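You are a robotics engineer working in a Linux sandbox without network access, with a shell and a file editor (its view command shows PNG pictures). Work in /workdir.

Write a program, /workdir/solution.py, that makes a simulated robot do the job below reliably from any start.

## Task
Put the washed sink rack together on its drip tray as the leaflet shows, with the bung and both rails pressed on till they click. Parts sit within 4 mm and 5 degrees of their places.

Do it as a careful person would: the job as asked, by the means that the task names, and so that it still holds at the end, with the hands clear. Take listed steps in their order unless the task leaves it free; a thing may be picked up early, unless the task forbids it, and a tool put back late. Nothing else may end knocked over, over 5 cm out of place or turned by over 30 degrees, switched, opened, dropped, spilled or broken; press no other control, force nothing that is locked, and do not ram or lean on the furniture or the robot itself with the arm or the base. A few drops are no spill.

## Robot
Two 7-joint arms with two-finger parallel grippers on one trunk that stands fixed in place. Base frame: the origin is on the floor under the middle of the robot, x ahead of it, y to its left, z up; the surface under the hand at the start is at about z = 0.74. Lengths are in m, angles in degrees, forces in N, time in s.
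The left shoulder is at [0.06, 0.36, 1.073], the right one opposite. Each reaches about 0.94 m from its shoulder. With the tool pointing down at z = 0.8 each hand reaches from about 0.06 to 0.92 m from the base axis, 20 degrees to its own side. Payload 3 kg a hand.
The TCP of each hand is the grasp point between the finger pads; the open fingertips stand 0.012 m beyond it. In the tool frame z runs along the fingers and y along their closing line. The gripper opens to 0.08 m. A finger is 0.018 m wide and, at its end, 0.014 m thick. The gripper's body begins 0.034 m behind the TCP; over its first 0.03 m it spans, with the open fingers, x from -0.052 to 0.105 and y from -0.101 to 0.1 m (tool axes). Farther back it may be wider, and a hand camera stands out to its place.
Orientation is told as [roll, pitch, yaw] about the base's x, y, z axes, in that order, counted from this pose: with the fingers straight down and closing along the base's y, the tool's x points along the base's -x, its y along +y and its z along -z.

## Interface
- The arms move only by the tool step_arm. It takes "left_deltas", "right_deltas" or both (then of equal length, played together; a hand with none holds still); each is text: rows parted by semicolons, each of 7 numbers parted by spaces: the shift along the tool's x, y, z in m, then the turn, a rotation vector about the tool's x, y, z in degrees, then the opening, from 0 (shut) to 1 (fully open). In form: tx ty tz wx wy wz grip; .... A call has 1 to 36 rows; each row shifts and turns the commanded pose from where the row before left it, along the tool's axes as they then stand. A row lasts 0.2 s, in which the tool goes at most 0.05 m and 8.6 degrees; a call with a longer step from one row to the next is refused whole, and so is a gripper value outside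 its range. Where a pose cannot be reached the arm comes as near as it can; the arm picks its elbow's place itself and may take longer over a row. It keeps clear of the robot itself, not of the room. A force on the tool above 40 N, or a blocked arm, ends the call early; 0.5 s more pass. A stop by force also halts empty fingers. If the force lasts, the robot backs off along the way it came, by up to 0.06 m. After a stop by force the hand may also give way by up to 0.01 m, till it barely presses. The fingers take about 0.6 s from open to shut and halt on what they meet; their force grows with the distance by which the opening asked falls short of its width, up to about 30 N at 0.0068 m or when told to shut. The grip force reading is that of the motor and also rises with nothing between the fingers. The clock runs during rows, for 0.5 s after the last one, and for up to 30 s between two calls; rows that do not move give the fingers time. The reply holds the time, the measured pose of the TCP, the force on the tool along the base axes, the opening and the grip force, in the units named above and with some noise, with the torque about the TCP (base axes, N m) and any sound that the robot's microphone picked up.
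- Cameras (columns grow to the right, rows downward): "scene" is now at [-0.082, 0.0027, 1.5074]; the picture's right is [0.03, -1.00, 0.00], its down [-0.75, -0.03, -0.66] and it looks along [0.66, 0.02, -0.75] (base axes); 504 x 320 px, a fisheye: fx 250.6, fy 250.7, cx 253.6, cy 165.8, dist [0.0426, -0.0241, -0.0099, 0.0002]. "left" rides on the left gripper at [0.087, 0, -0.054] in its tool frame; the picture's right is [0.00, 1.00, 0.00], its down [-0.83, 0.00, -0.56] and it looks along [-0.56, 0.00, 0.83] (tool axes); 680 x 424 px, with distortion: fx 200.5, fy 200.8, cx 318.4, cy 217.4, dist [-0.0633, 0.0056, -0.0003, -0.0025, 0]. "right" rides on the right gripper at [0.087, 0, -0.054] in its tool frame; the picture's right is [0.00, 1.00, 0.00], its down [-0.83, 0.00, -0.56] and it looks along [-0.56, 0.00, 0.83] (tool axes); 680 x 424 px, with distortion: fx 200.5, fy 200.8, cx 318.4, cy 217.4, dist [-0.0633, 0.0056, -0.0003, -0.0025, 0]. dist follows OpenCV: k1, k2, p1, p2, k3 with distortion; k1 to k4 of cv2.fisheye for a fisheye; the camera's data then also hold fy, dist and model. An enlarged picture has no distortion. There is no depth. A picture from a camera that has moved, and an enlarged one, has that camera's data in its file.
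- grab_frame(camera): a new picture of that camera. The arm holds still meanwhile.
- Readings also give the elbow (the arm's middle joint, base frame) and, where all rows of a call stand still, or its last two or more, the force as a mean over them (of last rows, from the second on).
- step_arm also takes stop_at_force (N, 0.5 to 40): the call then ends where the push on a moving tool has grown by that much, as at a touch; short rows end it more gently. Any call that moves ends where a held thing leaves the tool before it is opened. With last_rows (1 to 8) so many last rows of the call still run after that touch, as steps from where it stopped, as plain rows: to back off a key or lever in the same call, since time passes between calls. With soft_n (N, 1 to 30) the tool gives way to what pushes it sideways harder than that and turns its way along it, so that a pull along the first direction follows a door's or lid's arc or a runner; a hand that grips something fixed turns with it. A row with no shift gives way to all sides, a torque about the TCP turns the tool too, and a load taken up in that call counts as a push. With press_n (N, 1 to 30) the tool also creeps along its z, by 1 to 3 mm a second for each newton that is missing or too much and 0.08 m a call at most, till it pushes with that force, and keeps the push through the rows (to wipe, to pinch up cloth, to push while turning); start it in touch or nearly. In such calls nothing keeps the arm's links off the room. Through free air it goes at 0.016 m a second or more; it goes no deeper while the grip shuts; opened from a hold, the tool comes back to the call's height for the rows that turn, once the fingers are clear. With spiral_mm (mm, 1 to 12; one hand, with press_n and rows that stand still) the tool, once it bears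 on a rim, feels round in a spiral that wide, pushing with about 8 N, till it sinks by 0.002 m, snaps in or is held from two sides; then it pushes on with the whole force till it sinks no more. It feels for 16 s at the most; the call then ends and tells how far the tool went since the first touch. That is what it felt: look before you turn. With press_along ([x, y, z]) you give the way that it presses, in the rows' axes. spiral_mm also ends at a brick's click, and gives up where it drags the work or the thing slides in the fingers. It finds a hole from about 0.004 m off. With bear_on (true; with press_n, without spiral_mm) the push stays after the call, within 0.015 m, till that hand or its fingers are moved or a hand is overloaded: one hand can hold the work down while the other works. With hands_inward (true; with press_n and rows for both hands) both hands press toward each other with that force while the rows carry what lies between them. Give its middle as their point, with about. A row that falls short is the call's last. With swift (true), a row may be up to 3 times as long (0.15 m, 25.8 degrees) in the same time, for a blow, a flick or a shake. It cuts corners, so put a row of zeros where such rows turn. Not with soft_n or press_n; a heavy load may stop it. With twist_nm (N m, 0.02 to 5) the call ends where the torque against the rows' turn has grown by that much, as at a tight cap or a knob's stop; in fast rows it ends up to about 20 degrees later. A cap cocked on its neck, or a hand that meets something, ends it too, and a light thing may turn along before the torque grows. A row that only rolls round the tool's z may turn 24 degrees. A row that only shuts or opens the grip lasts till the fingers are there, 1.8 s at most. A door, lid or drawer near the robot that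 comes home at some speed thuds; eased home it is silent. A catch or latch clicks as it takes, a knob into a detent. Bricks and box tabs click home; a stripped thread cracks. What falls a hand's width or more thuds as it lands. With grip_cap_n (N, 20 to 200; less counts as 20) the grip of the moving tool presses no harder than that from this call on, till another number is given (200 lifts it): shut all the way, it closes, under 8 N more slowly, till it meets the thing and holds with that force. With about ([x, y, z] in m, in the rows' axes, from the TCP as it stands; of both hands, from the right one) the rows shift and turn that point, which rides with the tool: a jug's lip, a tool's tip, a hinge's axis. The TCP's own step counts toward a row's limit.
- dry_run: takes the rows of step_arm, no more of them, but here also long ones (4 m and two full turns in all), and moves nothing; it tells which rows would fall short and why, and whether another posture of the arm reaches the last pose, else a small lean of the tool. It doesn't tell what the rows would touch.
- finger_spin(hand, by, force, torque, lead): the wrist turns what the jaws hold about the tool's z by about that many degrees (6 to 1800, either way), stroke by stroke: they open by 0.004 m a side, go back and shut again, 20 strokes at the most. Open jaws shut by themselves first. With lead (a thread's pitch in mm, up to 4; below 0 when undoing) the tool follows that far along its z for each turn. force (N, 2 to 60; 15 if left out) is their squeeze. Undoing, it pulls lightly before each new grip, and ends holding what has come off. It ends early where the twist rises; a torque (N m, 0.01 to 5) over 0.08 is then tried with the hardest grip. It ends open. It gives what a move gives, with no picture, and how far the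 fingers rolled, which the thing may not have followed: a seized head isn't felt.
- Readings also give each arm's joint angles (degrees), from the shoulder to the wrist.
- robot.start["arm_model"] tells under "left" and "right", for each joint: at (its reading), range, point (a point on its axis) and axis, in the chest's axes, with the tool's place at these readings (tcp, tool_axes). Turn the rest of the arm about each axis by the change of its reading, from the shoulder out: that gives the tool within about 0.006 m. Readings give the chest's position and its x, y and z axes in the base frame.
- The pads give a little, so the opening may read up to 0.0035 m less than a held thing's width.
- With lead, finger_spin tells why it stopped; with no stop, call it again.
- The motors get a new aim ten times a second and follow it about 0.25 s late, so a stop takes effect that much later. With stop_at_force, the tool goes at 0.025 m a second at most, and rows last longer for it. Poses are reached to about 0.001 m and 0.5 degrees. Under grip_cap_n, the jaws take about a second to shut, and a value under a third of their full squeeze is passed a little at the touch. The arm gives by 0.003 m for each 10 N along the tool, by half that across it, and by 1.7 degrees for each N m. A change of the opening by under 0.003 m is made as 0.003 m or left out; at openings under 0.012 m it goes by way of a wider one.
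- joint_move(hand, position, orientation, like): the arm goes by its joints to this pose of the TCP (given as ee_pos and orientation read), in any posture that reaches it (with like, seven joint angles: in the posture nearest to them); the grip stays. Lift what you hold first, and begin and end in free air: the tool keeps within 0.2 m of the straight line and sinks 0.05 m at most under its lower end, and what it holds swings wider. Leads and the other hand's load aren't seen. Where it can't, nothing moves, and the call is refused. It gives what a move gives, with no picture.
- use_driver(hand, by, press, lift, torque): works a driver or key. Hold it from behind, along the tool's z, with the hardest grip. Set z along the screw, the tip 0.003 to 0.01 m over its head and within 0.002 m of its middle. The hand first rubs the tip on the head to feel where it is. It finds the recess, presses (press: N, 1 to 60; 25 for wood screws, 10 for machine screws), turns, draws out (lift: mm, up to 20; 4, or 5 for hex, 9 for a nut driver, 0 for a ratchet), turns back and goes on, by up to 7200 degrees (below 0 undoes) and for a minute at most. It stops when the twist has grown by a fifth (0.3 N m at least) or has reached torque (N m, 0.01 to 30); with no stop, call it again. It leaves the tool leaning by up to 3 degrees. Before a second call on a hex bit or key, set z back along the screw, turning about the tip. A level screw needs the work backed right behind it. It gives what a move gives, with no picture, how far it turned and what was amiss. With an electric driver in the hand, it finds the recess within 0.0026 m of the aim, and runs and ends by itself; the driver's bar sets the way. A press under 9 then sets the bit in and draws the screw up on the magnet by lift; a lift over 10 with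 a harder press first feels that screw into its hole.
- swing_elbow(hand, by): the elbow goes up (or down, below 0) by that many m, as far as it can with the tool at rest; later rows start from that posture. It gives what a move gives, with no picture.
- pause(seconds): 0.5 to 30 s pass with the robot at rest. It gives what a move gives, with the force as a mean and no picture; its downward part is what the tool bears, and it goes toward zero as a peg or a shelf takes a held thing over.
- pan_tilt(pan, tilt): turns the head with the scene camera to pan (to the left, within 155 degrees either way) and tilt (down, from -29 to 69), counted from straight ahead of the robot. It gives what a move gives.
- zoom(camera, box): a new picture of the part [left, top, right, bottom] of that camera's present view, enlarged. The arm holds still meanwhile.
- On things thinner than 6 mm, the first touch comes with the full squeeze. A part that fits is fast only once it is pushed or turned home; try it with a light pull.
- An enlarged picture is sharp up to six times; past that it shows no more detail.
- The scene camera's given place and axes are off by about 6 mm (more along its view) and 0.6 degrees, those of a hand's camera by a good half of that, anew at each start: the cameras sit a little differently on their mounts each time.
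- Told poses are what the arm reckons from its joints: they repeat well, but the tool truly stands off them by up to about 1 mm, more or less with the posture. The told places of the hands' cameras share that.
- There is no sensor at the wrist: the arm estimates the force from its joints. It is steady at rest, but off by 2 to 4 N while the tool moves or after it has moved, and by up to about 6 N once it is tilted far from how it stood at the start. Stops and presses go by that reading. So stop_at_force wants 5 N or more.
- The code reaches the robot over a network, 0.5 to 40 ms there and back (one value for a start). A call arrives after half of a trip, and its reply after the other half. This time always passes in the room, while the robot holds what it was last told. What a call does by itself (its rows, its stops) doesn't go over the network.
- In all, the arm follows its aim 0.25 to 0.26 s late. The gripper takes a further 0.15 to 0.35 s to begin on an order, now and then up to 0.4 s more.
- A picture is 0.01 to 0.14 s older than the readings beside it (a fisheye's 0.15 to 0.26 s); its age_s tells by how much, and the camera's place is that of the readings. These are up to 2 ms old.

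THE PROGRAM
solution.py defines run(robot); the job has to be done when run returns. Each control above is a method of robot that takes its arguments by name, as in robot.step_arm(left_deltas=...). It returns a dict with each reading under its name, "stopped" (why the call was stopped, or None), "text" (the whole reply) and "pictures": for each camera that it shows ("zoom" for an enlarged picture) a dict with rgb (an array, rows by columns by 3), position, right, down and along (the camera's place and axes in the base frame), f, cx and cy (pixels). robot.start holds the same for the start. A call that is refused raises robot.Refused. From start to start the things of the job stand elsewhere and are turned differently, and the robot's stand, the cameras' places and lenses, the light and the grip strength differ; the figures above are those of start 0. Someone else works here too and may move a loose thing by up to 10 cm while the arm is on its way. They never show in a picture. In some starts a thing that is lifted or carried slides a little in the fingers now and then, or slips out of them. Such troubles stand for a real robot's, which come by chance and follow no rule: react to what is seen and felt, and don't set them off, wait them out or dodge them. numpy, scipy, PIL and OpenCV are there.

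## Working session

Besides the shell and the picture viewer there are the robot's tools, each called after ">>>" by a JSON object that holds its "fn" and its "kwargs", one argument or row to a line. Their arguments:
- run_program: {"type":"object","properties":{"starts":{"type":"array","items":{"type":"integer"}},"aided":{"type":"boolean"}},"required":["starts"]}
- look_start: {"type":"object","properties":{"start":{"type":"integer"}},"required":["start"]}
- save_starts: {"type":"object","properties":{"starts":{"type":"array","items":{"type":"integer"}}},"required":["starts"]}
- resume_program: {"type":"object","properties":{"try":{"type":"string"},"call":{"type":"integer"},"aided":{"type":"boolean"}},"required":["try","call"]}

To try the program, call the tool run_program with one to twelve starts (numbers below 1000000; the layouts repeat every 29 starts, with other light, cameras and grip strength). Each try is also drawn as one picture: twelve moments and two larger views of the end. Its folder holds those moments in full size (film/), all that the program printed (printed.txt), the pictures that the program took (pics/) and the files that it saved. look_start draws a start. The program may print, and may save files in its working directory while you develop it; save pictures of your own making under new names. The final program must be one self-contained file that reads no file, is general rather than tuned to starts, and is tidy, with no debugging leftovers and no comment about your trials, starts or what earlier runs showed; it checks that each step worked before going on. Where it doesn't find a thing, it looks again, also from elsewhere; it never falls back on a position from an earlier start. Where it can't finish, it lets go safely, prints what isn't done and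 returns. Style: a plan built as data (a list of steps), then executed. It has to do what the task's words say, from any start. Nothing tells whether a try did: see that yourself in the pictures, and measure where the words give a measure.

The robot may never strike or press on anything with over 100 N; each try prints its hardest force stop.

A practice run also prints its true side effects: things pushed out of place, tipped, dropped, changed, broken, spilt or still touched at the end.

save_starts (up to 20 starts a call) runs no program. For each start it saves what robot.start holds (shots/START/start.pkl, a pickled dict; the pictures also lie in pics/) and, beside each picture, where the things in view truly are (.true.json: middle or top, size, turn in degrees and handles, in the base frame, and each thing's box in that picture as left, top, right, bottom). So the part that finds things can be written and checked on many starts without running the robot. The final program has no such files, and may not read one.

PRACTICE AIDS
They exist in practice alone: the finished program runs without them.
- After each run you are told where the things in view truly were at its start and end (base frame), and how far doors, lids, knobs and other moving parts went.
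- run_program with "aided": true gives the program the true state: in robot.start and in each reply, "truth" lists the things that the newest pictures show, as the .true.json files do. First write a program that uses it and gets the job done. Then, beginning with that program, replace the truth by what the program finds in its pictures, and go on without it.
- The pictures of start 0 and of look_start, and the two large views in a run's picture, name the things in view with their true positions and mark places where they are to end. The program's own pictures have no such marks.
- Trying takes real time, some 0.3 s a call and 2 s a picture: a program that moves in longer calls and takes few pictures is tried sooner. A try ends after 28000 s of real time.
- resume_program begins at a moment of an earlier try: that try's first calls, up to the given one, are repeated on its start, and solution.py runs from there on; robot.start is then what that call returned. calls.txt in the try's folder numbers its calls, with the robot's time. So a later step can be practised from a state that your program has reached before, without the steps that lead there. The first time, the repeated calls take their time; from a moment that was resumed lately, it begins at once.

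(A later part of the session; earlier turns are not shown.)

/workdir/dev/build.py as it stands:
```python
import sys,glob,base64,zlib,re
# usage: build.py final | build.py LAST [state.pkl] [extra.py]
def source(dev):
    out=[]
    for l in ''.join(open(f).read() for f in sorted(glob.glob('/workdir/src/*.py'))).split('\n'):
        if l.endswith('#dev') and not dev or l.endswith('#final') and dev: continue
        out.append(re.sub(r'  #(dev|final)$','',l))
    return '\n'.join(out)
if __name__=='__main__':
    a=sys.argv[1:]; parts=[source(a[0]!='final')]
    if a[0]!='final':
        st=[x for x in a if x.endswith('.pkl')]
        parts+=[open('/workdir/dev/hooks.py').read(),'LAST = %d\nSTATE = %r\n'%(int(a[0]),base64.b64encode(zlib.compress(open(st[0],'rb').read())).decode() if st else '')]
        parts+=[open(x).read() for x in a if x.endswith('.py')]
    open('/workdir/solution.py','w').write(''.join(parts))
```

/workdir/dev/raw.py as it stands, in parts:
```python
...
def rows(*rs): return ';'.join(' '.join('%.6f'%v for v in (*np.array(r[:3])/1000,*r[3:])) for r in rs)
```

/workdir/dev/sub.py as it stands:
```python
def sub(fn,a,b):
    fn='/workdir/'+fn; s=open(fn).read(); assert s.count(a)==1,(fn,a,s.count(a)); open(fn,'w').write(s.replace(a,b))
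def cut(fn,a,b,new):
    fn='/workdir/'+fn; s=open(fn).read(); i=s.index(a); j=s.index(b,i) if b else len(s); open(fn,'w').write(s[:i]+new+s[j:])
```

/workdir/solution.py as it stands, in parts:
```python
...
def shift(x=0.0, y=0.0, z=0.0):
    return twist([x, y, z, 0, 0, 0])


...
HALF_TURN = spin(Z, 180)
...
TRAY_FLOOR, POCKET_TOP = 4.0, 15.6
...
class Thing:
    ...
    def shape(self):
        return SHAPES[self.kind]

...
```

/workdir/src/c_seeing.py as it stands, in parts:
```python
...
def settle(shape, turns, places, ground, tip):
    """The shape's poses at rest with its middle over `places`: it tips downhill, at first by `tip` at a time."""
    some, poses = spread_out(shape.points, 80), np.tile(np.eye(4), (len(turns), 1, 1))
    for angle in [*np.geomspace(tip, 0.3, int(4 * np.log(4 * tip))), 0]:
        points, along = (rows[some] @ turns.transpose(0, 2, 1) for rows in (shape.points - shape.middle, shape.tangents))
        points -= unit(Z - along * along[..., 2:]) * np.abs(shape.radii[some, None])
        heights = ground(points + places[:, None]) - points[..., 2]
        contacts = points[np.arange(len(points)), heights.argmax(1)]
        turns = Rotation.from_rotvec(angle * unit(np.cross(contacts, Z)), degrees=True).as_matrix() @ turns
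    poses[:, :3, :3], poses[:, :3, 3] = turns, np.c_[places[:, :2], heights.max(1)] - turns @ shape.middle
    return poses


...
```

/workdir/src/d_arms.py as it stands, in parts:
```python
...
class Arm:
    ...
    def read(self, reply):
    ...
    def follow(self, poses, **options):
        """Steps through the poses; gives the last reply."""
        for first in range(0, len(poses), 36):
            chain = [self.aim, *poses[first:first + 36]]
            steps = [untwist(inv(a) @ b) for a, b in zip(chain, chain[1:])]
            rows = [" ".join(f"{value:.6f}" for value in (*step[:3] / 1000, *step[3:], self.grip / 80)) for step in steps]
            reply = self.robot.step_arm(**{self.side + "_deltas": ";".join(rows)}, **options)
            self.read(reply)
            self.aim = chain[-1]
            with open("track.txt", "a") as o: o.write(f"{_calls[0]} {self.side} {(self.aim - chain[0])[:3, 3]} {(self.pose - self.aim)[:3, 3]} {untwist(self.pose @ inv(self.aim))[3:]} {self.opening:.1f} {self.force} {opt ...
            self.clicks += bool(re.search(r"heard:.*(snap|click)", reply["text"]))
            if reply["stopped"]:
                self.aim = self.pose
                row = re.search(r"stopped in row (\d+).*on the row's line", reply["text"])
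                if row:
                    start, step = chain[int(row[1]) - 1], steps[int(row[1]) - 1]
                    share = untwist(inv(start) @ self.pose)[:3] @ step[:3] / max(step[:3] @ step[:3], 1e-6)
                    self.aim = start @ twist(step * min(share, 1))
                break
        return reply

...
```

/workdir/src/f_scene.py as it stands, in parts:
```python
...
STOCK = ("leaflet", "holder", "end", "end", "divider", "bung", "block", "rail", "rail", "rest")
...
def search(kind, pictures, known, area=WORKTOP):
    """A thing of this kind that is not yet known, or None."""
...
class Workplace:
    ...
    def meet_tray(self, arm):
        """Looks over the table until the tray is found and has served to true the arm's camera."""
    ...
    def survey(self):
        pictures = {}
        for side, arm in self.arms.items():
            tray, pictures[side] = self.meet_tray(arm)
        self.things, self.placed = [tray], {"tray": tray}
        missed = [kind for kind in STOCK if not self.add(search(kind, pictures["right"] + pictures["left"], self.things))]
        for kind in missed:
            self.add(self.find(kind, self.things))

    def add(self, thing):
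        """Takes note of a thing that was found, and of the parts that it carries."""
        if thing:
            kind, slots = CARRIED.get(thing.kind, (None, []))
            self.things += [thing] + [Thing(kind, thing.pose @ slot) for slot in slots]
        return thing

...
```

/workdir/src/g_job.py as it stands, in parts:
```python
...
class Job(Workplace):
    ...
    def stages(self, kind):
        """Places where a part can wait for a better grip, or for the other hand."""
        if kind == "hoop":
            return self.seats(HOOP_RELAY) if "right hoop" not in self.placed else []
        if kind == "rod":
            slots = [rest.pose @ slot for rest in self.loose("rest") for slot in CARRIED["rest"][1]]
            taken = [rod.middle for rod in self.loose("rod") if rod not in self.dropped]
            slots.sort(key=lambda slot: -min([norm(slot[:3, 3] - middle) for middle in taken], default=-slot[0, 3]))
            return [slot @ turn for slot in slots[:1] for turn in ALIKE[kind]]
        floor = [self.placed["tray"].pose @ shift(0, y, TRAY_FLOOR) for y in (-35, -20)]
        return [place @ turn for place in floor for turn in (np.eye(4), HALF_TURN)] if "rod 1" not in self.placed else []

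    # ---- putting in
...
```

```bash
cd /workdir && cat dev/hooks.py; cat dev/t_survey.py; cat dev/sumry.py
```

```text
# ======================= development hooks =======================
import pickle, base64, time, zlib, builtins, traceback
np.set_printoptions(precision=1, suppress=True, linewidth=200)
_calls = [0]; _shown = [0]
def note(*a):
    with open('notes.txt', 'a') as o: builtins.print(_calls[0], *[round(float(x), 2) if isinstance(x, (float, np.floating)) else x for x in a], file=o)
def print(*a):
    note('!!', *a); builtins.print(_calls[0], *a, flush=True)
def show(pic, things, tag=''):
    im = np.clip(pic.rgb, 0, 255).astype(np.uint8)[:, :, ::-1].copy()
    for t in things:
        P, _, _ = model_edges(t, pic, things)
        for u, v in pic.pixels(P): cv2.circle(im, (int(u * 8), int(v * 8)), 5, (0, 255, 0), -1, cv2.LINE_AA, 3)
    cv2.imwrite('o_%03d%s.jpg' % (_calls[0], tag), cv2.rotate(im, cv2.ROTATE_180))
    pickle.dump([(t.kind, t.pose) for t in things], open('t_%03d%s.pkl' % (_calls[0], tag), 'wb'))
_look = Arm.look
def _spy_look(a, *x, **k):
    pic = _look(a, *x, **k)
    pickle.dump(dict(pose=a.pose, opening=a.opening, mount=a.mount, told_mount=a.told_mount, zoom=a.zoom, table_colour=a.table_colour, side=a.side), open('p_%03d.pkl' % _calls[0], 'wb'))
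    return pic
Arm.look = _spy_look
class _Spy:
    def __init__(s, r): s._r = r; s.start = r.start; s.Refused = r.Refused
    def __getattr__(s, n):
        f = getattr(s._r, n)
        def g(**k):
            _calls[0] += 1
            r = f(**k)
            with open('replies.txt', 'a') as o: o.write('%d %s %s\n   %s\n' % (_calls[0], n, {a: (b if len(str(b)) < 60 else '%d rows' % len(str(b).split(';'))) for a, b in k.items()}, r['text'].replace('\n', ' ')))
            for h in re.findall('heard:.*', r['text']): note('  ', h)
            if r.get('stopped') and 'stop_at_force' not in k: note('STOPPED', r['stopped'][:200])
            return r
        return g
def _dump(job, i):
    st = dict(i=i, calls=_calls[0], things=[(t.kind, t.pose) for t in job.things], placed={n: job.things.index(t) for n, t in job.placed.items()},
              active=job.active and job.active.side, arms={s: {k: v for k, v in vars(a).items() if k not in ('robot', 'lens')} for s, a in job.arms.items()},
              lens={s: {k: v for k, v in a.lens.items() if k != 'rgb'} for s, a in job.arms.items()},
              dropped=[job.things.index(t) for t in job.dropped if t in job.things], begun=job.things.index(job.begun) if job.begun in job.things else None)
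    pickle.dump(st, open('state_%02d_call%d.pkl' % (i, _calls[0]), 'wb'))
def _load(robot, st):
    job = Job.__new__(Job); job.robot = robot; job.arms = {}; job.load = None
    for s, d in st['arms'].items():
        a = Arm.__new__(Arm); vars(a).update(d); a.robot = robot; a.easy_joints = d.get('easy_joints', [0, -10, 0, 130, 0, 60, 0]); a.joints = d.get('joints', a.easy_joints); a.lens = st['lens'][s]; job.arms[s] = a
    job.things = [Thing(k, p) for k, p in st['things']]; job.placed = {n: job.things[i] for n, i in st['placed'].items()}
    job.active = job.arms.get(st['active']); job.confirmed = []; job.dropped = {job.things[i] for i in st.get('dropped', [])}; job.begun = None if st.get('begun') is None else job.things[st['begun']]; _calls[0] = st['calls']
    return job
def run(robot):
    robot = _Spy(robot); t0 = time.time()
    try:
        if STATE:
            st = pickle.loads(zlib.decompress(base64.b64decode(STATE))); job = _load(robot, st); first = st['i']
        else:
            job = Job(robot); job.survey(); first = 0
        for i in range(first, LAST):
            _dump(job, i); note('==', PLAN[i].name); job.do(PLAN[i])
        _dump(job, LAST)
        if LAST == len(PLAN): job.withdraw()
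    except Exception:
        print(traceback.format_exc()[-700:])
    print('real', round(time.time() - t0), 'placed', len(job.placed) - 1)
exec(open('/workdir/dev/off.py').read())
LOG=[]
def note(*a): LOG.append(a)
for run in sys.argv[1:]:
    s,arms,pics=survey_of(run); t0=time.time(); LOG.clear()
    for side in ('right','left'):
        arm=arms[side]; P=pics[side]; arm.table_colour=table_colour(P)
        for i,p in enumerate(P):
            tray=search('tray',[p],[])
            if tray: break
        tray.pose = shift(z=TABLE - tray.pose[2, 3]) @ upright_at(tray.pose)
        assert any(calibrate(arm,tray,P)<1.5 for k in range(4))
    t1=time.time(); known=[tray]; T=truth(s%29); out=[]; worst=[0,0]; n0=len(LOG); sup=1
    for k in STOCK:
        t=search(k,pics['right']+pics['left'],known)
        if not t: out.append('MISSED '+k); continue
        sup=min(sup,LOG[-1][-2])
        kk,slots=CARRIED.get(k,(None,[])); new=[t]+[Thing(kk,t.pose@x) for x in slots]; known+=new
        for t in new:
            c=[u for u in T if u.kind==t.kind]
            if c:
                u=min(c,key=lambda u:norm(u.pose[:2,3]-t.pose[:2,3])); d=norm(u.pose[:2,3]-t.pose[:2,3]); m=360 if t.kind=='end' else 180
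                a=abs((heading(u.pose)-heading(t.pose)+m/2)%m-m/2)*(t.kind!='bung')
                if d>4 or a>3: out.append('%s %.0f %.0f'%(t.kind,d,a))
                else: worst=np.maximum(worst,[d,a])
    print(run,'%.0f+%.0fs'%(t1-t0,time.time()-t1),'extra rounds',len(LOG)-n0-10,'sup',sup,worst,out,flush=True)
import sys,re,numpy as np
for r in sys.argv[1:]:
    print(r); cur=''; L=open(r+'/notes.txt').read().split('\n'); prev=''
    for l in L:
        if ' == ' in l: cur=l.split('==')[1].strip()
        m=re.search(r'in hand \[(.*)\] (.*)',l)
        if m:
            v=[float(x) for x in m[1].split()]
            if max(map(abs,v))>1.6 or float(m[2].split()[0])<0.6: print('  ',cur,'|',l.strip())
        m=re.search(r'after \[(.*)\] (.*)',l)
        if m:
            v=[float(x) for x in m[1].split()]
            if max(map(abs,v))>2 or float(m[2].split()[0])<0.55: print('  ',cur,'|',l.strip())
        m=re.search(r'before take \[(.*)\] (.*)',l)
        if m:
            v=[float(x) for x in m[1].split()]
            if max(map(abs,v))>2.5 or float(m[2].split()[0])<0.55: print('  ',cur,'|',l.strip())
        if re.search('LOST|!!|SPIRAL|RETRY|SAGGED|FINGERTIPS|make room|STOPPED',l) and 'it sank' not in l: print('  ',cur,'|',l.strip()[:130], ('<- '+prev.strip()[:40]) if 'SPIRAL' in l else '')
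        if ' down ' in l: prev=l
```

```bash
cd /workdir && python3 dev/build.py final && wc -l solution.py && awk 'length>120{print FILENAME": "FNR": "length}' solution.py; python3 -m pyflakes solution.py 2>&1 | head; ls -d runs/024* runs/025* runs/027* runs/018* runs/020* runs/022*
```

```text
1979 solution.py
solution.py: 766: 121
solution.py: 922: 122
solution.py: 1428: 122
solution.py: 1839: 121
python3.13: No module named pyflakes
runs/018_start0
runs/018_start8
runs/020_start0
runs/020_start1
runs/020_start2
runs/020_start3
runs/022_start3
runs/022_start4
runs/022_start5
runs/022_start6
runs/022_start7
runs/022_start9
runs/024_start10
runs/024_start11
runs/024_start12
runs/024_start13
runs/024_start14
runs/024_start5
runs/025_start15
runs/025_start16
runs/025_start17
runs/025_start18
runs/025_start19
runs/025_start5
runs/027_start41
runs/027_start42
runs/027_start43
runs/027_start44
runs/027_start45
runs/027_start46
```

```bash
cd /workdir && (timeout 560 python3 dev/t_survey.py runs/024* runs/025* > /tmp/s1.txt 2>&1 &  timeout 560 python3 dev/t_survey.py runs/027* runs/022* > /tmp/s2.txt 2>&1 ; wait); cat /tmp/s1.txt /tmp/s2.txt
```

```text
Traceback (most recent call last):
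  File "/workdir/dev/t_survey.py", line 7, in <module>
    arm=arms[side]; P=pics[side]; arm.table_colour=table_colour(P)
        ~~~~^^^^^^
KeyError: 'right'
Traceback (most recent call last):
  File "/workdir/dev/t_survey.py", line 7, in <module>
    arm=arms[side]; P=pics[side]; arm.table_colour=table_colour(P)
        ~~~~^^^^^^
KeyError: 'right'
```

```bash
cd /workdir && cat dev/off.py; ls runs/024_start10 | head -30; ls runs/027_start41 | head; ls runs/024_start10/pics | head; df -h . | tail -1
```

```text
import sys,glob,json,time,pickle
sys.path.insert(0,"/workdir/dev"); from build import source; exec(source(True))
np.set_printoptions(precision=2,suppress=True,linewidth=170)
def truth(s):
    T={}
    for c in ('scene','right','left'):
        for t in json.load(open(f'/workdir/shots/{s}/pics/000_{c}.true.json'))['things']: T[(t['name'],tuple(t['centre']))]=t
    K={'rack end':'end','rack rod':'rod','plate hoop':'hoop','chopstick holder':'holder','cross divider':'divider','drain bung':'bung','clamp rail':'rail'}
    return [Thing(K[t['name']],shift(t['centre'][0]*1000,t['centre'][1]*1000,{'rack rod':759,'plate hoop':744}.get(t['name'],740))@spin(Z,t['yaw']+90*(-1 if t['name']=='rack rod' else 1))) for t in T.values()]
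def survey_data(run):
    s=int(run.split('start')[1])
    class R: start=pickle.load(open(f'/workdir/shots/{s}/start.pkl','rb'))
    arms={h:Arm(R,h) for h in('left','right')}; pics={h:[] for h in arms}
    for (h,p0,p1),fn in zip(pickle.load(open(f'/workdir/runs/{run}/log.pkl','rb')),sorted(glob.glob(f'/workdir/runs/{run}/pics/*zoom.png'))):
        j=json.load(open(fn[:-4]+'.json')); j['rgb']=cv2.imread(fn)[:,:,::-1]; arms[h].pose=p0; pics[h].append(Picture(j,arms[h]))
    return s,arms,pics
def overlay(pic,things,scale=1):
    im=np.clip(pic.rgb,0,255).astype(np.uint8)[:,:,::-1].copy()
    if scale!=1: im=cv2.resize(im,None,fx=scale,fy=scale,interpolation=cv2.INTER_CUBIC)
    for t in things:
        P,_,_=model_edges(t,pic,things)
        for u,v in (pic.pixels(P)+.5)*scale-.5: cv2.circle(im,(int(u*8),int(v*8)),5,(0,255,0),-1,cv2.LINE_AA,3)
    return cv2.rotate(im,cv2.ROTATE_180)
def sheet(fn,ims,cols):
    H,W=ims[0].shape[:2]; M=np.zeros((-(-len(ims)//cols)*H,cols*W,3),np.uint8)
    for k,i in enumerate(ims): M[k//cols*H:k//cols*H+i.shape[0],k%cols*W:k%cols*W+i.shape[1]]=i[:H,:W]
    cv2.imwrite(fn,M)
def note(*a): print(*a)
def show(*a): pass
_calls=[0]
class _A: pass
def pic_name(run,n):
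    ps=sorted(int(f[-7:-4]) for f in glob.glob(f'/workdir/runs/{run}/p_*.pkl')); zs=sorted(glob.glob(f'/workdir/runs/{run}/pics/*_zoom.png'))
    return zs[-len(ps):][ps.index(n)][:-4]
def load_pic(run,n,arm=None):
    d=pickle.load(open(f'/workdir/runs/{run}/p_{n:03d}.pkl','rb')); fn=pic_name(run,n)
    if arm is None: arm=_A(); vars(arm).update(d)
    else: arm.pose,arm.opening=d['pose'],d['opening']
    j=json.load(open(fn+'.json')); j['rgb']=cv2.imread(fn+'.png')[:,:,::-1]; return Picture(j,arm)
def load_things(run,n,tag=''): return [Thing(k,p) for k,p in pickle.load(open(f'/workdir/runs/{run}/t_{n:03d}{tag}.pkl','rb'))]
def survey_of(run):
    if run.startswith('012'): return survey_data(run)
    s=int(run.split('start')[1]); ns=sorted(int(f[-7:-4]) for f in glob.glob(f'/workdir/runs/{run}/p_*.pkl'))[:10]
    arms={}; pics={'right':[],'left':[]}
    for n in ns:
        d=pickle.load(open(f'/workdir/runs/{run}/p_{n:03d}.pkl','rb')); h=d['side']
        if h not in arms: arms[h]=_A(); vars(arms[h]).update(d); arms[h].mount=d['told_mount']; arms[h].zoom=1.0
        pics[h].append(load_pic(run,n,arms[h]))
    return s,arms,pics
calls.txt
film
film.png
notes.txt
o_024.jpg
o_026.jpg
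o_027.jpg
o_033.jpg
o_043.jpg
o_046.jpg
o_048.jpg
o_049.jpg
o_056.jpg
o_065.jpg
o_068.jpg
o_070.jpg
o_071.jpg
o_077.jpg
o_089.jpg
o_091.jpg
o_092.jpg
o_098.jpg
o_107.jpg
o_109.jpg
o_111.jpg
o_112.jpg
o_118.jpg
o_127.jpg
o_129.jpg
o_131.jpg
calls.txt
film
film.png
notes.txt
o_024.jpg
o_026.jpg
o_027.jpg
o_033.jpg
o_044.jpg
o_047.jpg
000_left.json
000_left.png
000_right.json
000_right.png
000_scene.json
000_scene.png
004_zoom.json
004_zoom.png
006_zoom.json
006_zoom.png
/dev/vda        252G  5.2G   76G   7% /
```

```bash
cd /workdir && A=$(ls runs | grep -E '^(024|025)_'); B=$(ls runs | grep -E '^(027|022)_'); export OMP_NUM_THREADS=1 OPENBLAS_NUM_THREADS=1; (timeout 560 python3 dev/t_survey.py $A > /tmp/s1.txt 2>&1 &  timeout 560 python3 dev/t_survey.py $B > /tmp/s2.txt 2>&1 ; wait); cat /tmp/s1.txt /tmp/s2.txt
```

```text
024_start10 3+9s extra rounds 0 sup 0.49 [1.22 0.72] []
024_start11 3+9s extra rounds 0 sup 0.54 [0.96 0.53] []
024_start12 4+9s extra rounds 0 sup 0.44 [1.85 0.74] []
024_start13 3+9s extra rounds 0 sup 0.5 [2.02 0.53] []
024_start14 3+9s extra rounds 0 sup 0.51 [2.42 0.32] []
024_start5 4+9s extra rounds 0 sup 0.54 [1.87 0.45] []
025_start15 3+9s extra rounds 0 sup 0.49 [0.91 0.44] []
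025_start16 4+9s extra rounds 0 sup 0.56 [1.05 0.45] []
025_start17 3+9s extra rounds 0 sup 0.51 [1.62 0.52] []
025_start18 4+9s extra rounds 0 sup 0.54 [1.77 0.49] []
025_start19 4+9s extra rounds 0 sup 0.43 [1.53 0.43] []
025_start5 4+8s extra rounds 0 sup 0.56 [0.79 0.44] []
022_start3 4+9s extra rounds 0 sup 0.53 [1.68 0.45] []
022_start4 3+9s extra rounds 0 sup 0.45 [2.01 0.34] []
022_start5 4+9s extra rounds 0 sup 0.56 [1.61 0.43] []
022_start6 3+9s extra rounds 0 sup 0.44 [1.51 0.76] []
022_start7 3+9s extra rounds 0 sup 0.5 [1.12 0.47] []
022_start9 3+9s extra rounds 0 sup 0.51 [1.29 0.41] []
027_start41 3+9s extra rounds 0 sup 0.6 [1.78 0.34] []
027_start42 3+9s extra rounds 0 sup 0.49 [3.61 0.52] []
027_start43 3+9s extra rounds 0 sup 0.53 [1.26 0.4 ] []
027_start44 3+9s extra rounds 0 sup 0.48 [1.39 0.54] []
027_start45 6+9s extra rounds 0 sup 0.49 [2.   0.59] []
027_start46 3+8s extra rounds 0 sup 0.51 [2.39 0.58] []
```

```bash
cd /workdir && cat > /tmp/e.py <<'E'
exec(open('/workdir/dev/sub.py').read())
sub('src/c_seeing.py','''        points, along = (rows[some] @ turns.transpose(0, 2, 1) for rows in (shape.points - shape.middle, shape.tangents))
''','''        rotate = turns.transpose(0, 2, 1)
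        points, along = (shape.points[some] - shape.middle) @ rotate, shape.tangents[some] @ rotate
''')
sub('src/d_arms.py','''            rows = [" ".join(f"{value:.6f}" for value in (*step[:3] / 1000, *step[3:], self.grip / 80)) for step in steps]
            reply = self.robot.step_arm(**{self.side + "_deltas": ";".join(rows)}, **options)
''','''            rows = [(*step[:3] / 1000, *step[3:], self.grip / 80) for step in steps]
            deltas = ";".join(" ".join(f"{value:.6f}" for value in row) for row in rows)
            reply = self.robot.step_arm(**{self.side + "_deltas": deltas}, **options)
''')
sub('src/f_scene.py','''        pictures = {}
        for side, arm in self.arms.items():
            tray, pictures[side] = self.meet_tray(arm)
        self.things, self.placed = [tray], {"tray": tray}
        missed = [kind for kind in STOCK if not self.add(search(kind, pictures["right"] + pictures["left"], self.things))]
''','''        pictures = []
        for arm in self.arms.values():
            tray, seen = self.meet_tray(arm)
            pictures += seen
        self.things, self.placed = [tray], {"tray": tray}
        missed = [kind for kind in STOCK if not self.add(search(kind, pictures, self.things))]
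''')
sub('src/g_job.py','''        floor = [self.placed["tray"].pose @ shift(0, y, TRAY_FLOOR) for y in (-35, -20)]
        return [place @ turn for place in floor for turn in (np.eye(4), HALF_TURN)] if "rod 1" not in self.placed else []
''','''        if "rod 1" in self.placed:
            return []
        floor = [self.placed["tray"].pose @ shift(0, y, TRAY_FLOOR) for y in (-35, -20)]
        return [place @ turn for place in floor for turn in (np.eye(4), HALF_TURN)]
''')
E
python3 /tmp/e.py && python3 dev/build.py final && awk 'length>120{print FILENAME": "FNR": "length}' solution.py; python3 dev/build.py 16 && python3 -c "import ast;ast.parse(open('solution.py').read())" && tail -5 solution.py
```

```text
    except Exception:
        print(traceback.format_exc()[-700:])
    print('real', round(time.time() - t0), 'placed', len(job.placed) - 1)
LAST = 16
STATE = ''
```

>>> {"fn": "run_program", "kwargs": {
  "starts": [70,75,73,60,58,66]
}}

```text
start 70: the program ran to its end; ended at 893 s after 441 calls; force stops 0; side effects: none; picture: runs/040_start70/film.png
truly, at the start (base frame, m): rack end middle [0.776, -0.137, 0.77], turned -92.0 degrees; rack end middle [0.778, -0.183, 0.77], turned 89.0 degrees; rack rod middle [0.567, 0.453, 0.759], turned -177.0 degrees; rack rod middle [0.599, 0.455, 0.759], turned -177.0 degrees; rack rod middle [0.631, 0.456, 0.759], turned -177.0 degrees; rack rod middle [0.663, 0.458, 0.759], turned -177.0 degrees; rack rod middle [0.695, 0.459, 0.759], turned -177.0 degrees; rack rod middle [0.727, 0.461, 0.759], turned -177.0 degrees; rack rod middle [0.759, 0.462, 0.759], turned -177.0 degrees; plate hoop middle [0.917, -0.266, 0.778], turned -104.0 degrees; plate hoop middle [0.907, -0.305,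 0.778], turned -104.0 degrees; chopstick holder middle [0.756, -0.247, 0.785], turned -83.0 degrees; cross divider middle [0.605, -0.291, 0.792], turned -49.0 degrees; drain bung middle [0.633, -0.159, 0.752], turned -64.0 degrees; clamp rail middle [0.549, 0.179, 0.747], turned 1.0 degrees; clamp rail middle [0.633, 0.097, 0.747], turned 0.0 degrees
truly, at the end (base frame, m): rack end middle [0.776, 0.019, 0.774], turned -90.0 degrees; rack end middle [0.776, 0.249, 0.774], turned 90.0 degrees; rack rod middle [0.854, 0.133, 0.788], turned 0.0 degrees; rack rod middle [0.828, 0.133, 0.788], turned 0.0 degrees; rack rod middle [0.802, 0.133, 0.788], turned 0.0 degrees; rack rod middle [0.776, 0.133, 0.788], turned 0.0 degrees; rack rod middle [0.75, 0.133, 0.788], turned 0.0 degrees; rack rod middle [0.724, 0.133, 0.788], turned 0.0 degrees; rack rod middle [0.698, 0.133, 0.788], turned 0.0 degrees; plate hoop middle [0.776, 0.018, 0.828], turned -90.0 degrees; plate hoop middle [0.777, 0.249, 0.828], turned 90.0 degrees; chopstick holder middle [0.821, -0.038, 0.789], turned -90.0 degrees; cross divider middle [0.822, -0.038, 0.8], turned -89.0 degrees; drain bung middle [0.716, -0.038, 0.759], turned 6.0 degrees; clamp rail middle [0.776, 0.249, 0.801], turned 90.0 degrees; clamp rail middle [0.776, 0.019, 0.801], turned -90.0 degrees
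441 real 1174 placed 16

start 75: the program ran to its end; ended at 892 s after 445 calls; force stops 0; side effects: none; picture: runs/040_start75/film.png
truly, at the start (base frame, m): rack end middle [0.781, -0.128, 0.77], turned -88.0 degrees; rack end middle [0.764, -0.178, 0.77], turned 94.0 degrees; rack rod middle [0.619, 0.476, 0.759], turned 180.0 degrees; rack rod middle [0.651, 0.476, 0.759], turned 180.0 degrees; rack rod middle [0.683, 0.475, 0.759], turned 180.0 degrees; rack rod middle [0.715, 0.475, 0.759], turned 180.0 degrees; rack rod middle [0.747, 0.475, 0.759], turned 180.0 degrees; rack rod middle [0.779, 0.475, 0.759], turned 180.0 degrees; rack rod middle [0.811, 0.474, 0.759], turned 180.0 degrees; plate hoop middle [0.891, -0.284, 0.778], turned -73.0 degrees; plate hoop middle [0.902, -0.323, 0.778], turned -73.0 degrees; chopstick holder middle [0.643, -0.259, 0.785], turned -106.0 degrees; cross divider middle [0.734, -0.286, 0.792], turned -82.0 degrees; drain bung middle [0.604, -0.15, 0.752], turned -98.0 degrees; clamp rail middle [0.613, 0.227, 0.747], turned 9.0 degrees; clamp rail middle [0.606, -0.006, 0.747], turned -15.0 degrees
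truly, at the end (base frame, m): rack end middle [0.775, 0.018, 0.774], turned -89.0 degrees; rack end middle [0.774, 0.249, 0.774], turned 90.0 degrees; rack rod middle [0.852, 0.134, 0.788], turned 1.0 degrees; rack rod middle [0.827, 0.134, 0.788], turned 0.0 degrees; rack rod middle [0.801, 0.135, 0.788], turned 0.0 degrees; rack rod middle [0.775, 0.134, 0.788], turned 1.0 degrees; rack rod middle [0.749, 0.134, 0.788], turned 1.0 degrees; rack rod middle [0.723, 0.132, 0.788], turned 1.0 degrees; rack rod middle [0.696, 0.133, 0.788], turned 1.0 degrees; plate hoop middle [0.774, 0.249, 0.828], turned -90.0 degrees; plate hoop middle [0.776, 0.018, 0.828], turned -89.0 degrees; chopstick holder middle [0.821, -0.039, 0.789], turned -90.0 degrees; cross divider middle [0.82, -0.038, 0.8], turned -90.0 degrees; drain bung middle [0.716, -0.039, 0.759], turned 23.0 degrees; clamp rail middle [0.775, 0.018, 0.801], turned 91.0 degrees; clamp rail middle [0.774, 0.249, 0.801], turned 90.0 degrees
238 rod 7: the left arm was stopped: stopped in row 5 (left hand): the held thing left the tool; the commanded pose is now the measured one
445 real 1105 placed 16

start 73: the program ran to its end; ended at 944 s after 489 calls; force stops 0; side effects: none; picture: runs/040_start73/film.png
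truly, at the start (base frame, m): rack end middle [0.78, -0.136, 0.77], turned -89.0 degrees; rack end middle [0.827, -0.183, 0.77], turned 90.0 degrees; rack rod middle [0.702, 0.488, 0.759], turned 160.0 degrees; rack rod middle [0.732, 0.477, 0.759], turned 160.0 degrees; rack rod middle [0.762, 0.466, 0.759], turned 160.0 degrees; rack rod middle [0.792, 0.456, 0.759], turned 160.0 degrees; rack rod middle [0.822, 0.445, 0.759], turned 160.0 degrees; rack rod middle [0.853, 0.434, 0.759], turned 160.0 degrees; rack rod middle [0.883, 0.423, 0.759], turned 160.0 degrees; plate hoop middle [0.881, -0.295, 0.778], turned -83.0 degrees; plate hoop middle [0.886, -0.335, 0.778], turned -83.0 degrees; chopstick holder middle [0.661, -0.238, 0.785], turned -82.0 degrees; cross divider middle [0.705, -0.323, 0.792], turned -93.0 degrees; drain bung middle [0.569, -0.186, 0.752], turned -83.0 degrees; clamp rail middle [0.571, 0.222, 0.747], turned 10.0 degrees; clamp rail middle [0.597, -0.018, 0.747], turned 22.0 degrees
truly, at the end (base frame, m): rack end middle [0.777, 0.018, 0.774], turned -90.0 degrees; rack end middle [0.776, 0.248, 0.774], turned 90.0 degrees; rack rod middle [0.854, 0.132, 0.788], turned 0.0 degrees; rack rod middle [0.829, 0.132, 0.788], turned 0.0 degrees; rack rod middle [0.803, 0.132, 0.788], turned 0.0 degrees; rack rod middle [0.777, 0.132, 0.788], turned 0.0 degrees; rack rod middle [0.75, 0.132, 0.788], turned 0.0 degrees; rack rod middle [0.725, 0.132, 0.788], turned 0.0 degrees; rack rod middle [0.698, 0.132, 0.788], turned 0.0 degrees; plate hoop middle [0.776, 0.247, 0.828], turned -89.0 degrees; plate hoop middle [0.777, 0.018, 0.828], turned -90.0 degrees; chopstick holder middle [0.822, -0.039, 0.789], turned -90.0 degrees;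 cross divider middle [0.823, -0.038, 0.8], turned -90.0 degrees; drain bung middle [0.717, -0.039, 0.759], turned -102.0 degrees; clamp rail middle [0.776, 0.248, 0.801], turned 91.0 degrees; clamp rail middle [0.777, 0.018, 0.801], turned 90.0 degrees
118 rod 1: the rod does not lie in the fingers as it should
136 rod 1: the rod does not lie in the fingers as it should
155 rod 1: the rod does not lie in the fingers as it should
174 rod 1: the rod does not lie in the fingers as it should
489 real 1127 placed 16

start 60: the program ran to its end; ended at 810 s after 409 calls; force stops 0; side effects: none; picture: runs/040_start60/film.png
truly, at the start (base frame, m): rack end middle [0.776, -0.121, 0.77], turned -98.0 degrees; rack end middle [0.858, -0.207, 0.77], turned 86.0 degrees; rack rod middle [0.693, 0.475, 0.759], turned 169.0 degrees; rack rod middle [0.725, 0.469, 0.759], turned 169.0 degrees; rack rod middle [0.756, 0.463, 0.759], turned 169.0 degrees; rack rod middle [0.788, 0.457, 0.759], turned 169.0 degrees; rack rod middle [0.819, 0.451, 0.759], turned 169.0 degrees; rack rod middle [0.851, 0.445, 0.759], turned 169.0 degrees; rack rod middle [0.882, 0.439, 0.759], turned 169.0 degrees; plate hoop middle [0.841, -0.287, 0.778], turned -71.0 degrees; plate hoop middle [0.854, -0.325, 0.778], turned -71.0 degrees; chopstick holder middle [0.699, -0.202, 0.785], turned -96.0 degrees; cross divider middle [0.575, -0.262, 0.792], turned -68.0 degrees; drain bung middle [0.562, -0.188, 0.752], turned -115.0 degrees; clamp rail middle [0.6, 0.2, 0.747], turned -4.0 degrees; clamp rail middle [0.598, -0.044, 0.747], turned 14.0 degrees
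truly, at the end (base frame, m): rack end middle [0.779, 0.014, 0.774], turned -90.0 degrees; rack end middle [0.779, 0.244, 0.774], turned 90.0 degrees; rack rod middle [0.858, 0.128, 0.788], turned 0.0 degrees; rack rod middle [0.832, 0.128, 0.788], turned 0.0 degrees; rack rod middle [0.806, 0.128, 0.788], turned 0.0 degrees; rack rod middle [0.78, 0.129, 0.788], turned 0.0 degrees; rack rod middle [0.754, 0.128, 0.788], turned 0.0 degrees; rack rod middle [0.728, 0.128, 0.788], turned 0.0 degrees; rack rod middle [0.701, 0.129, 0.788], turned 0.0 degrees; plate hoop middle [0.779, 0.245, 0.828], turned -90.0 degrees; plate hoop middle [0.78, 0.013, 0.828], turned -90.0 degrees; chopstick holder middle [0.824, -0.043, 0.789], turned -90.0 degrees; cross divider middle [0.825, -0.043, 0.8], turned 89.0 degrees; drain bung middle [0.719, -0.043, 0.759], turned 25.0 degrees; clamp rail middle [0.779, 0.014, 0.801], turned -90.0 degrees; clamp rail middle [0.779, 0.244, 0.801], turned 90.0 degrees
409 real 999 placed 16

start 58: the program ran to its end; ended at 1048 s after 493 calls; force stops 0; side effects: none; picture: runs/040_start58/film.png
truly, at the start (base frame, m): rack end middle [0.783, -0.142, 0.77], turned -88.0 degrees; rack end middle [0.785, -0.186, 0.77], turned 90.0 degrees; rack rod middle [0.691, 0.464, 0.759], turned 166.0 degrees; rack rod middle [0.722, 0.456, 0.759], turned 166.0 degrees; rack rod middle [0.753, 0.448, 0.759], turned 166.0 degrees; rack rod middle [0.784, 0.44, 0.759], turned 166.0 degrees; rack rod middle [0.815, 0.432, 0.759], turned 166.0 degrees; rack rod middle [0.846, 0.424, 0.759], turned 166.0 degrees; rack rod middle [0.877, 0.416, 0.759], turned 166.0 degrees; plate hoop middle [0.936, -0.243, 0.778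], turned -83.0 degrees; plate hoop middle [0.941, -0.283, 0.778], turned -83.0 degrees; chopstick holder middle [0.743, -0.258, 0.785], turned -93.0 degrees; cross divider middle [0.717, -0.366, 0.792], turned -99.0 degrees; drain bung middle [0.589, -0.198, 0.752], turned -76.0 degrees; clamp rail middle [0.546, 0.204, 0.747], turned -3.0 degrees; clamp rail middle [0.608, 0.033, 0.747], turned 9.0 degrees
truly, at the end (base frame, m): rack end middle [0.773, 0.245, 0.774], turned 87.0 degrees; rack end middle [0.761, 0.015, 0.774], turned -93.0 degrees; rack rod middle [0.845, 0.127, 0.788], turned -3.0 degrees; rack rod middle [0.819, 0.128, 0.788], turned -3.0 degrees; rack rod middle [0.793, 0.129, 0.788], turned -3.0 degrees; rack rod middle [0.767, 0.13, 0.788], turned -3.0 degrees; rack rod middle [0.741, 0.131, 0.788], turned -3.0 degrees; rack rod middle [0.715, 0.132, 0.788], turned -3.0 degrees; rack rod middle [0.689, 0.134, 0.788], turned -3.0 degrees; plate hoop middle [0.772, 0.246, 0.828], turned -93.0 degrees; plate hoop middle [0.94, -0.283, 0.776], turned -85.0 degrees; chopstick holder middle [0.743, -0.258, 0.785], turned -93.0 degrees; cross divider middle [0.717, -0.366, 0.792], turned -99.0 degrees; drain bung middle [0.699, -0.039, 0.759], turned -49.0 degrees; clamp rail middle [0.773, 0.245, 0.801], turned 87.0 degrees; clamp rail middle [0.761, 0.015, 0.801], turned 87.0 degrees
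74 left end: the right arm was stopped: stopped in row 8 (right hand): the held thing left the tool; the commanded pose is now the measured one
431 right hoop: the right hoop does not go in
452 right hoop: the hoop jams in its block
483 right hoop: no hand can get at the hoop
488 right hoop: no hand can get at the hoop
493 right hoop: no hand can get at the hoop
493 Traceback (most recent call last):
  File "solution.py", line 2076, in run
    _dump(job, i); note('==', PLAN[i].name); job.do(PLAN[i])
                                             ~~~~~~^^^^^^^^^
  File "solution.py", line 1996, in do
    raise Trouble(f"the {step.name} failed {TRIES} times")
<run_path>.Trouble: the right hoop failed 5 times

493 real 1391 placed 13

start 66: the program ran to its end; ended at 812 s after 426 calls; force stops 0; side effects: none; picture: runs/040_start66/film.png
truly, at the start (base frame, m): rack end middle [0.796, -0.135, 0.77], turned -92.0 degrees; rack end middle [0.793, -0.199, 0.77], turned 90.0 degrees; rack rod middle [0.734, 0.446, 0.759], turned -178.0 degrees; rack rod middle [0.766, 0.447, 0.759], turned -178.0 degrees; rack rod middle [0.798, 0.448, 0.759], turned -178.0 degrees; rack rod middle [0.83, 0.449, 0.759], turned -178.0 degrees; rack rod middle [0.862, 0.45, 0.759], turned -178.0 degrees; rack rod middle [0.894, 0.45, 0.759], turned -178.0 degrees; rack rod middle [0.926, 0.451, 0.759], turned -178.0 degrees; plate hoop middle [0.833, -0.271, 0.778], turned -112.0 degrees; plate hoop middle [0.818, -0.308, 0.778], turned -112.0 degrees; chopstick holder middle [0.608, -0.246, 0.785], turned -106.0 degrees; cross divider middle [0.61, -0.331, 0.792], turned -74.0 degrees; drain bung middle [0.696, -0.243, 0.752], turned -102.0 degrees;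 clamp rail middle [0.592, 0.201, 0.747], turned 1.0 degrees; clamp rail middle [0.606, -0.041, 0.747], turned -6.0 degrees
truly, at the end (base frame, m): rack end middle [0.776, 0.019, 0.774], turned -90.0 degrees; rack end middle [0.775, 0.249, 0.774], turned 90.0 degrees; rack rod middle [0.853, 0.133, 0.788], turned 0.0 degrees; rack rod middle [0.828, 0.133, 0.788], turned 0.0 degrees; rack rod middle [0.801, 0.133, 0.788], turned 0.0 degrees; rack rod middle [0.775, 0.133, 0.788], turned 0.0 degrees; rack rod middle [0.749, 0.133, 0.788], turned 0.0 degrees; rack rod middle [0.723, 0.133, 0.788], turned -180.0 degrees; rack rod middle [0.697, 0.133, 0.788], turned 0.0 degrees; plate hoop middle [0.775, 0.019, 0.828], turned -90.0 degrees; plate hoop middle [0.775, 0.249, 0.828], turned -90.0 degrees; chopstick holder middle [0.821, -0.039, 0.789], turned -90.0 degrees; cross divider middle [0.822, -0.039, 0.8], turned -90.0 degrees; drain bung middle [0.716, -0.039, 0.76], turned -122.0 degrees; clamp rail middle [0.776, 0.019, 0.801], turned -90.0 degrees; clamp rail middle [0.775, 0.249, 0.801], turned 90.0 degrees
426 real 956 placed 16
```

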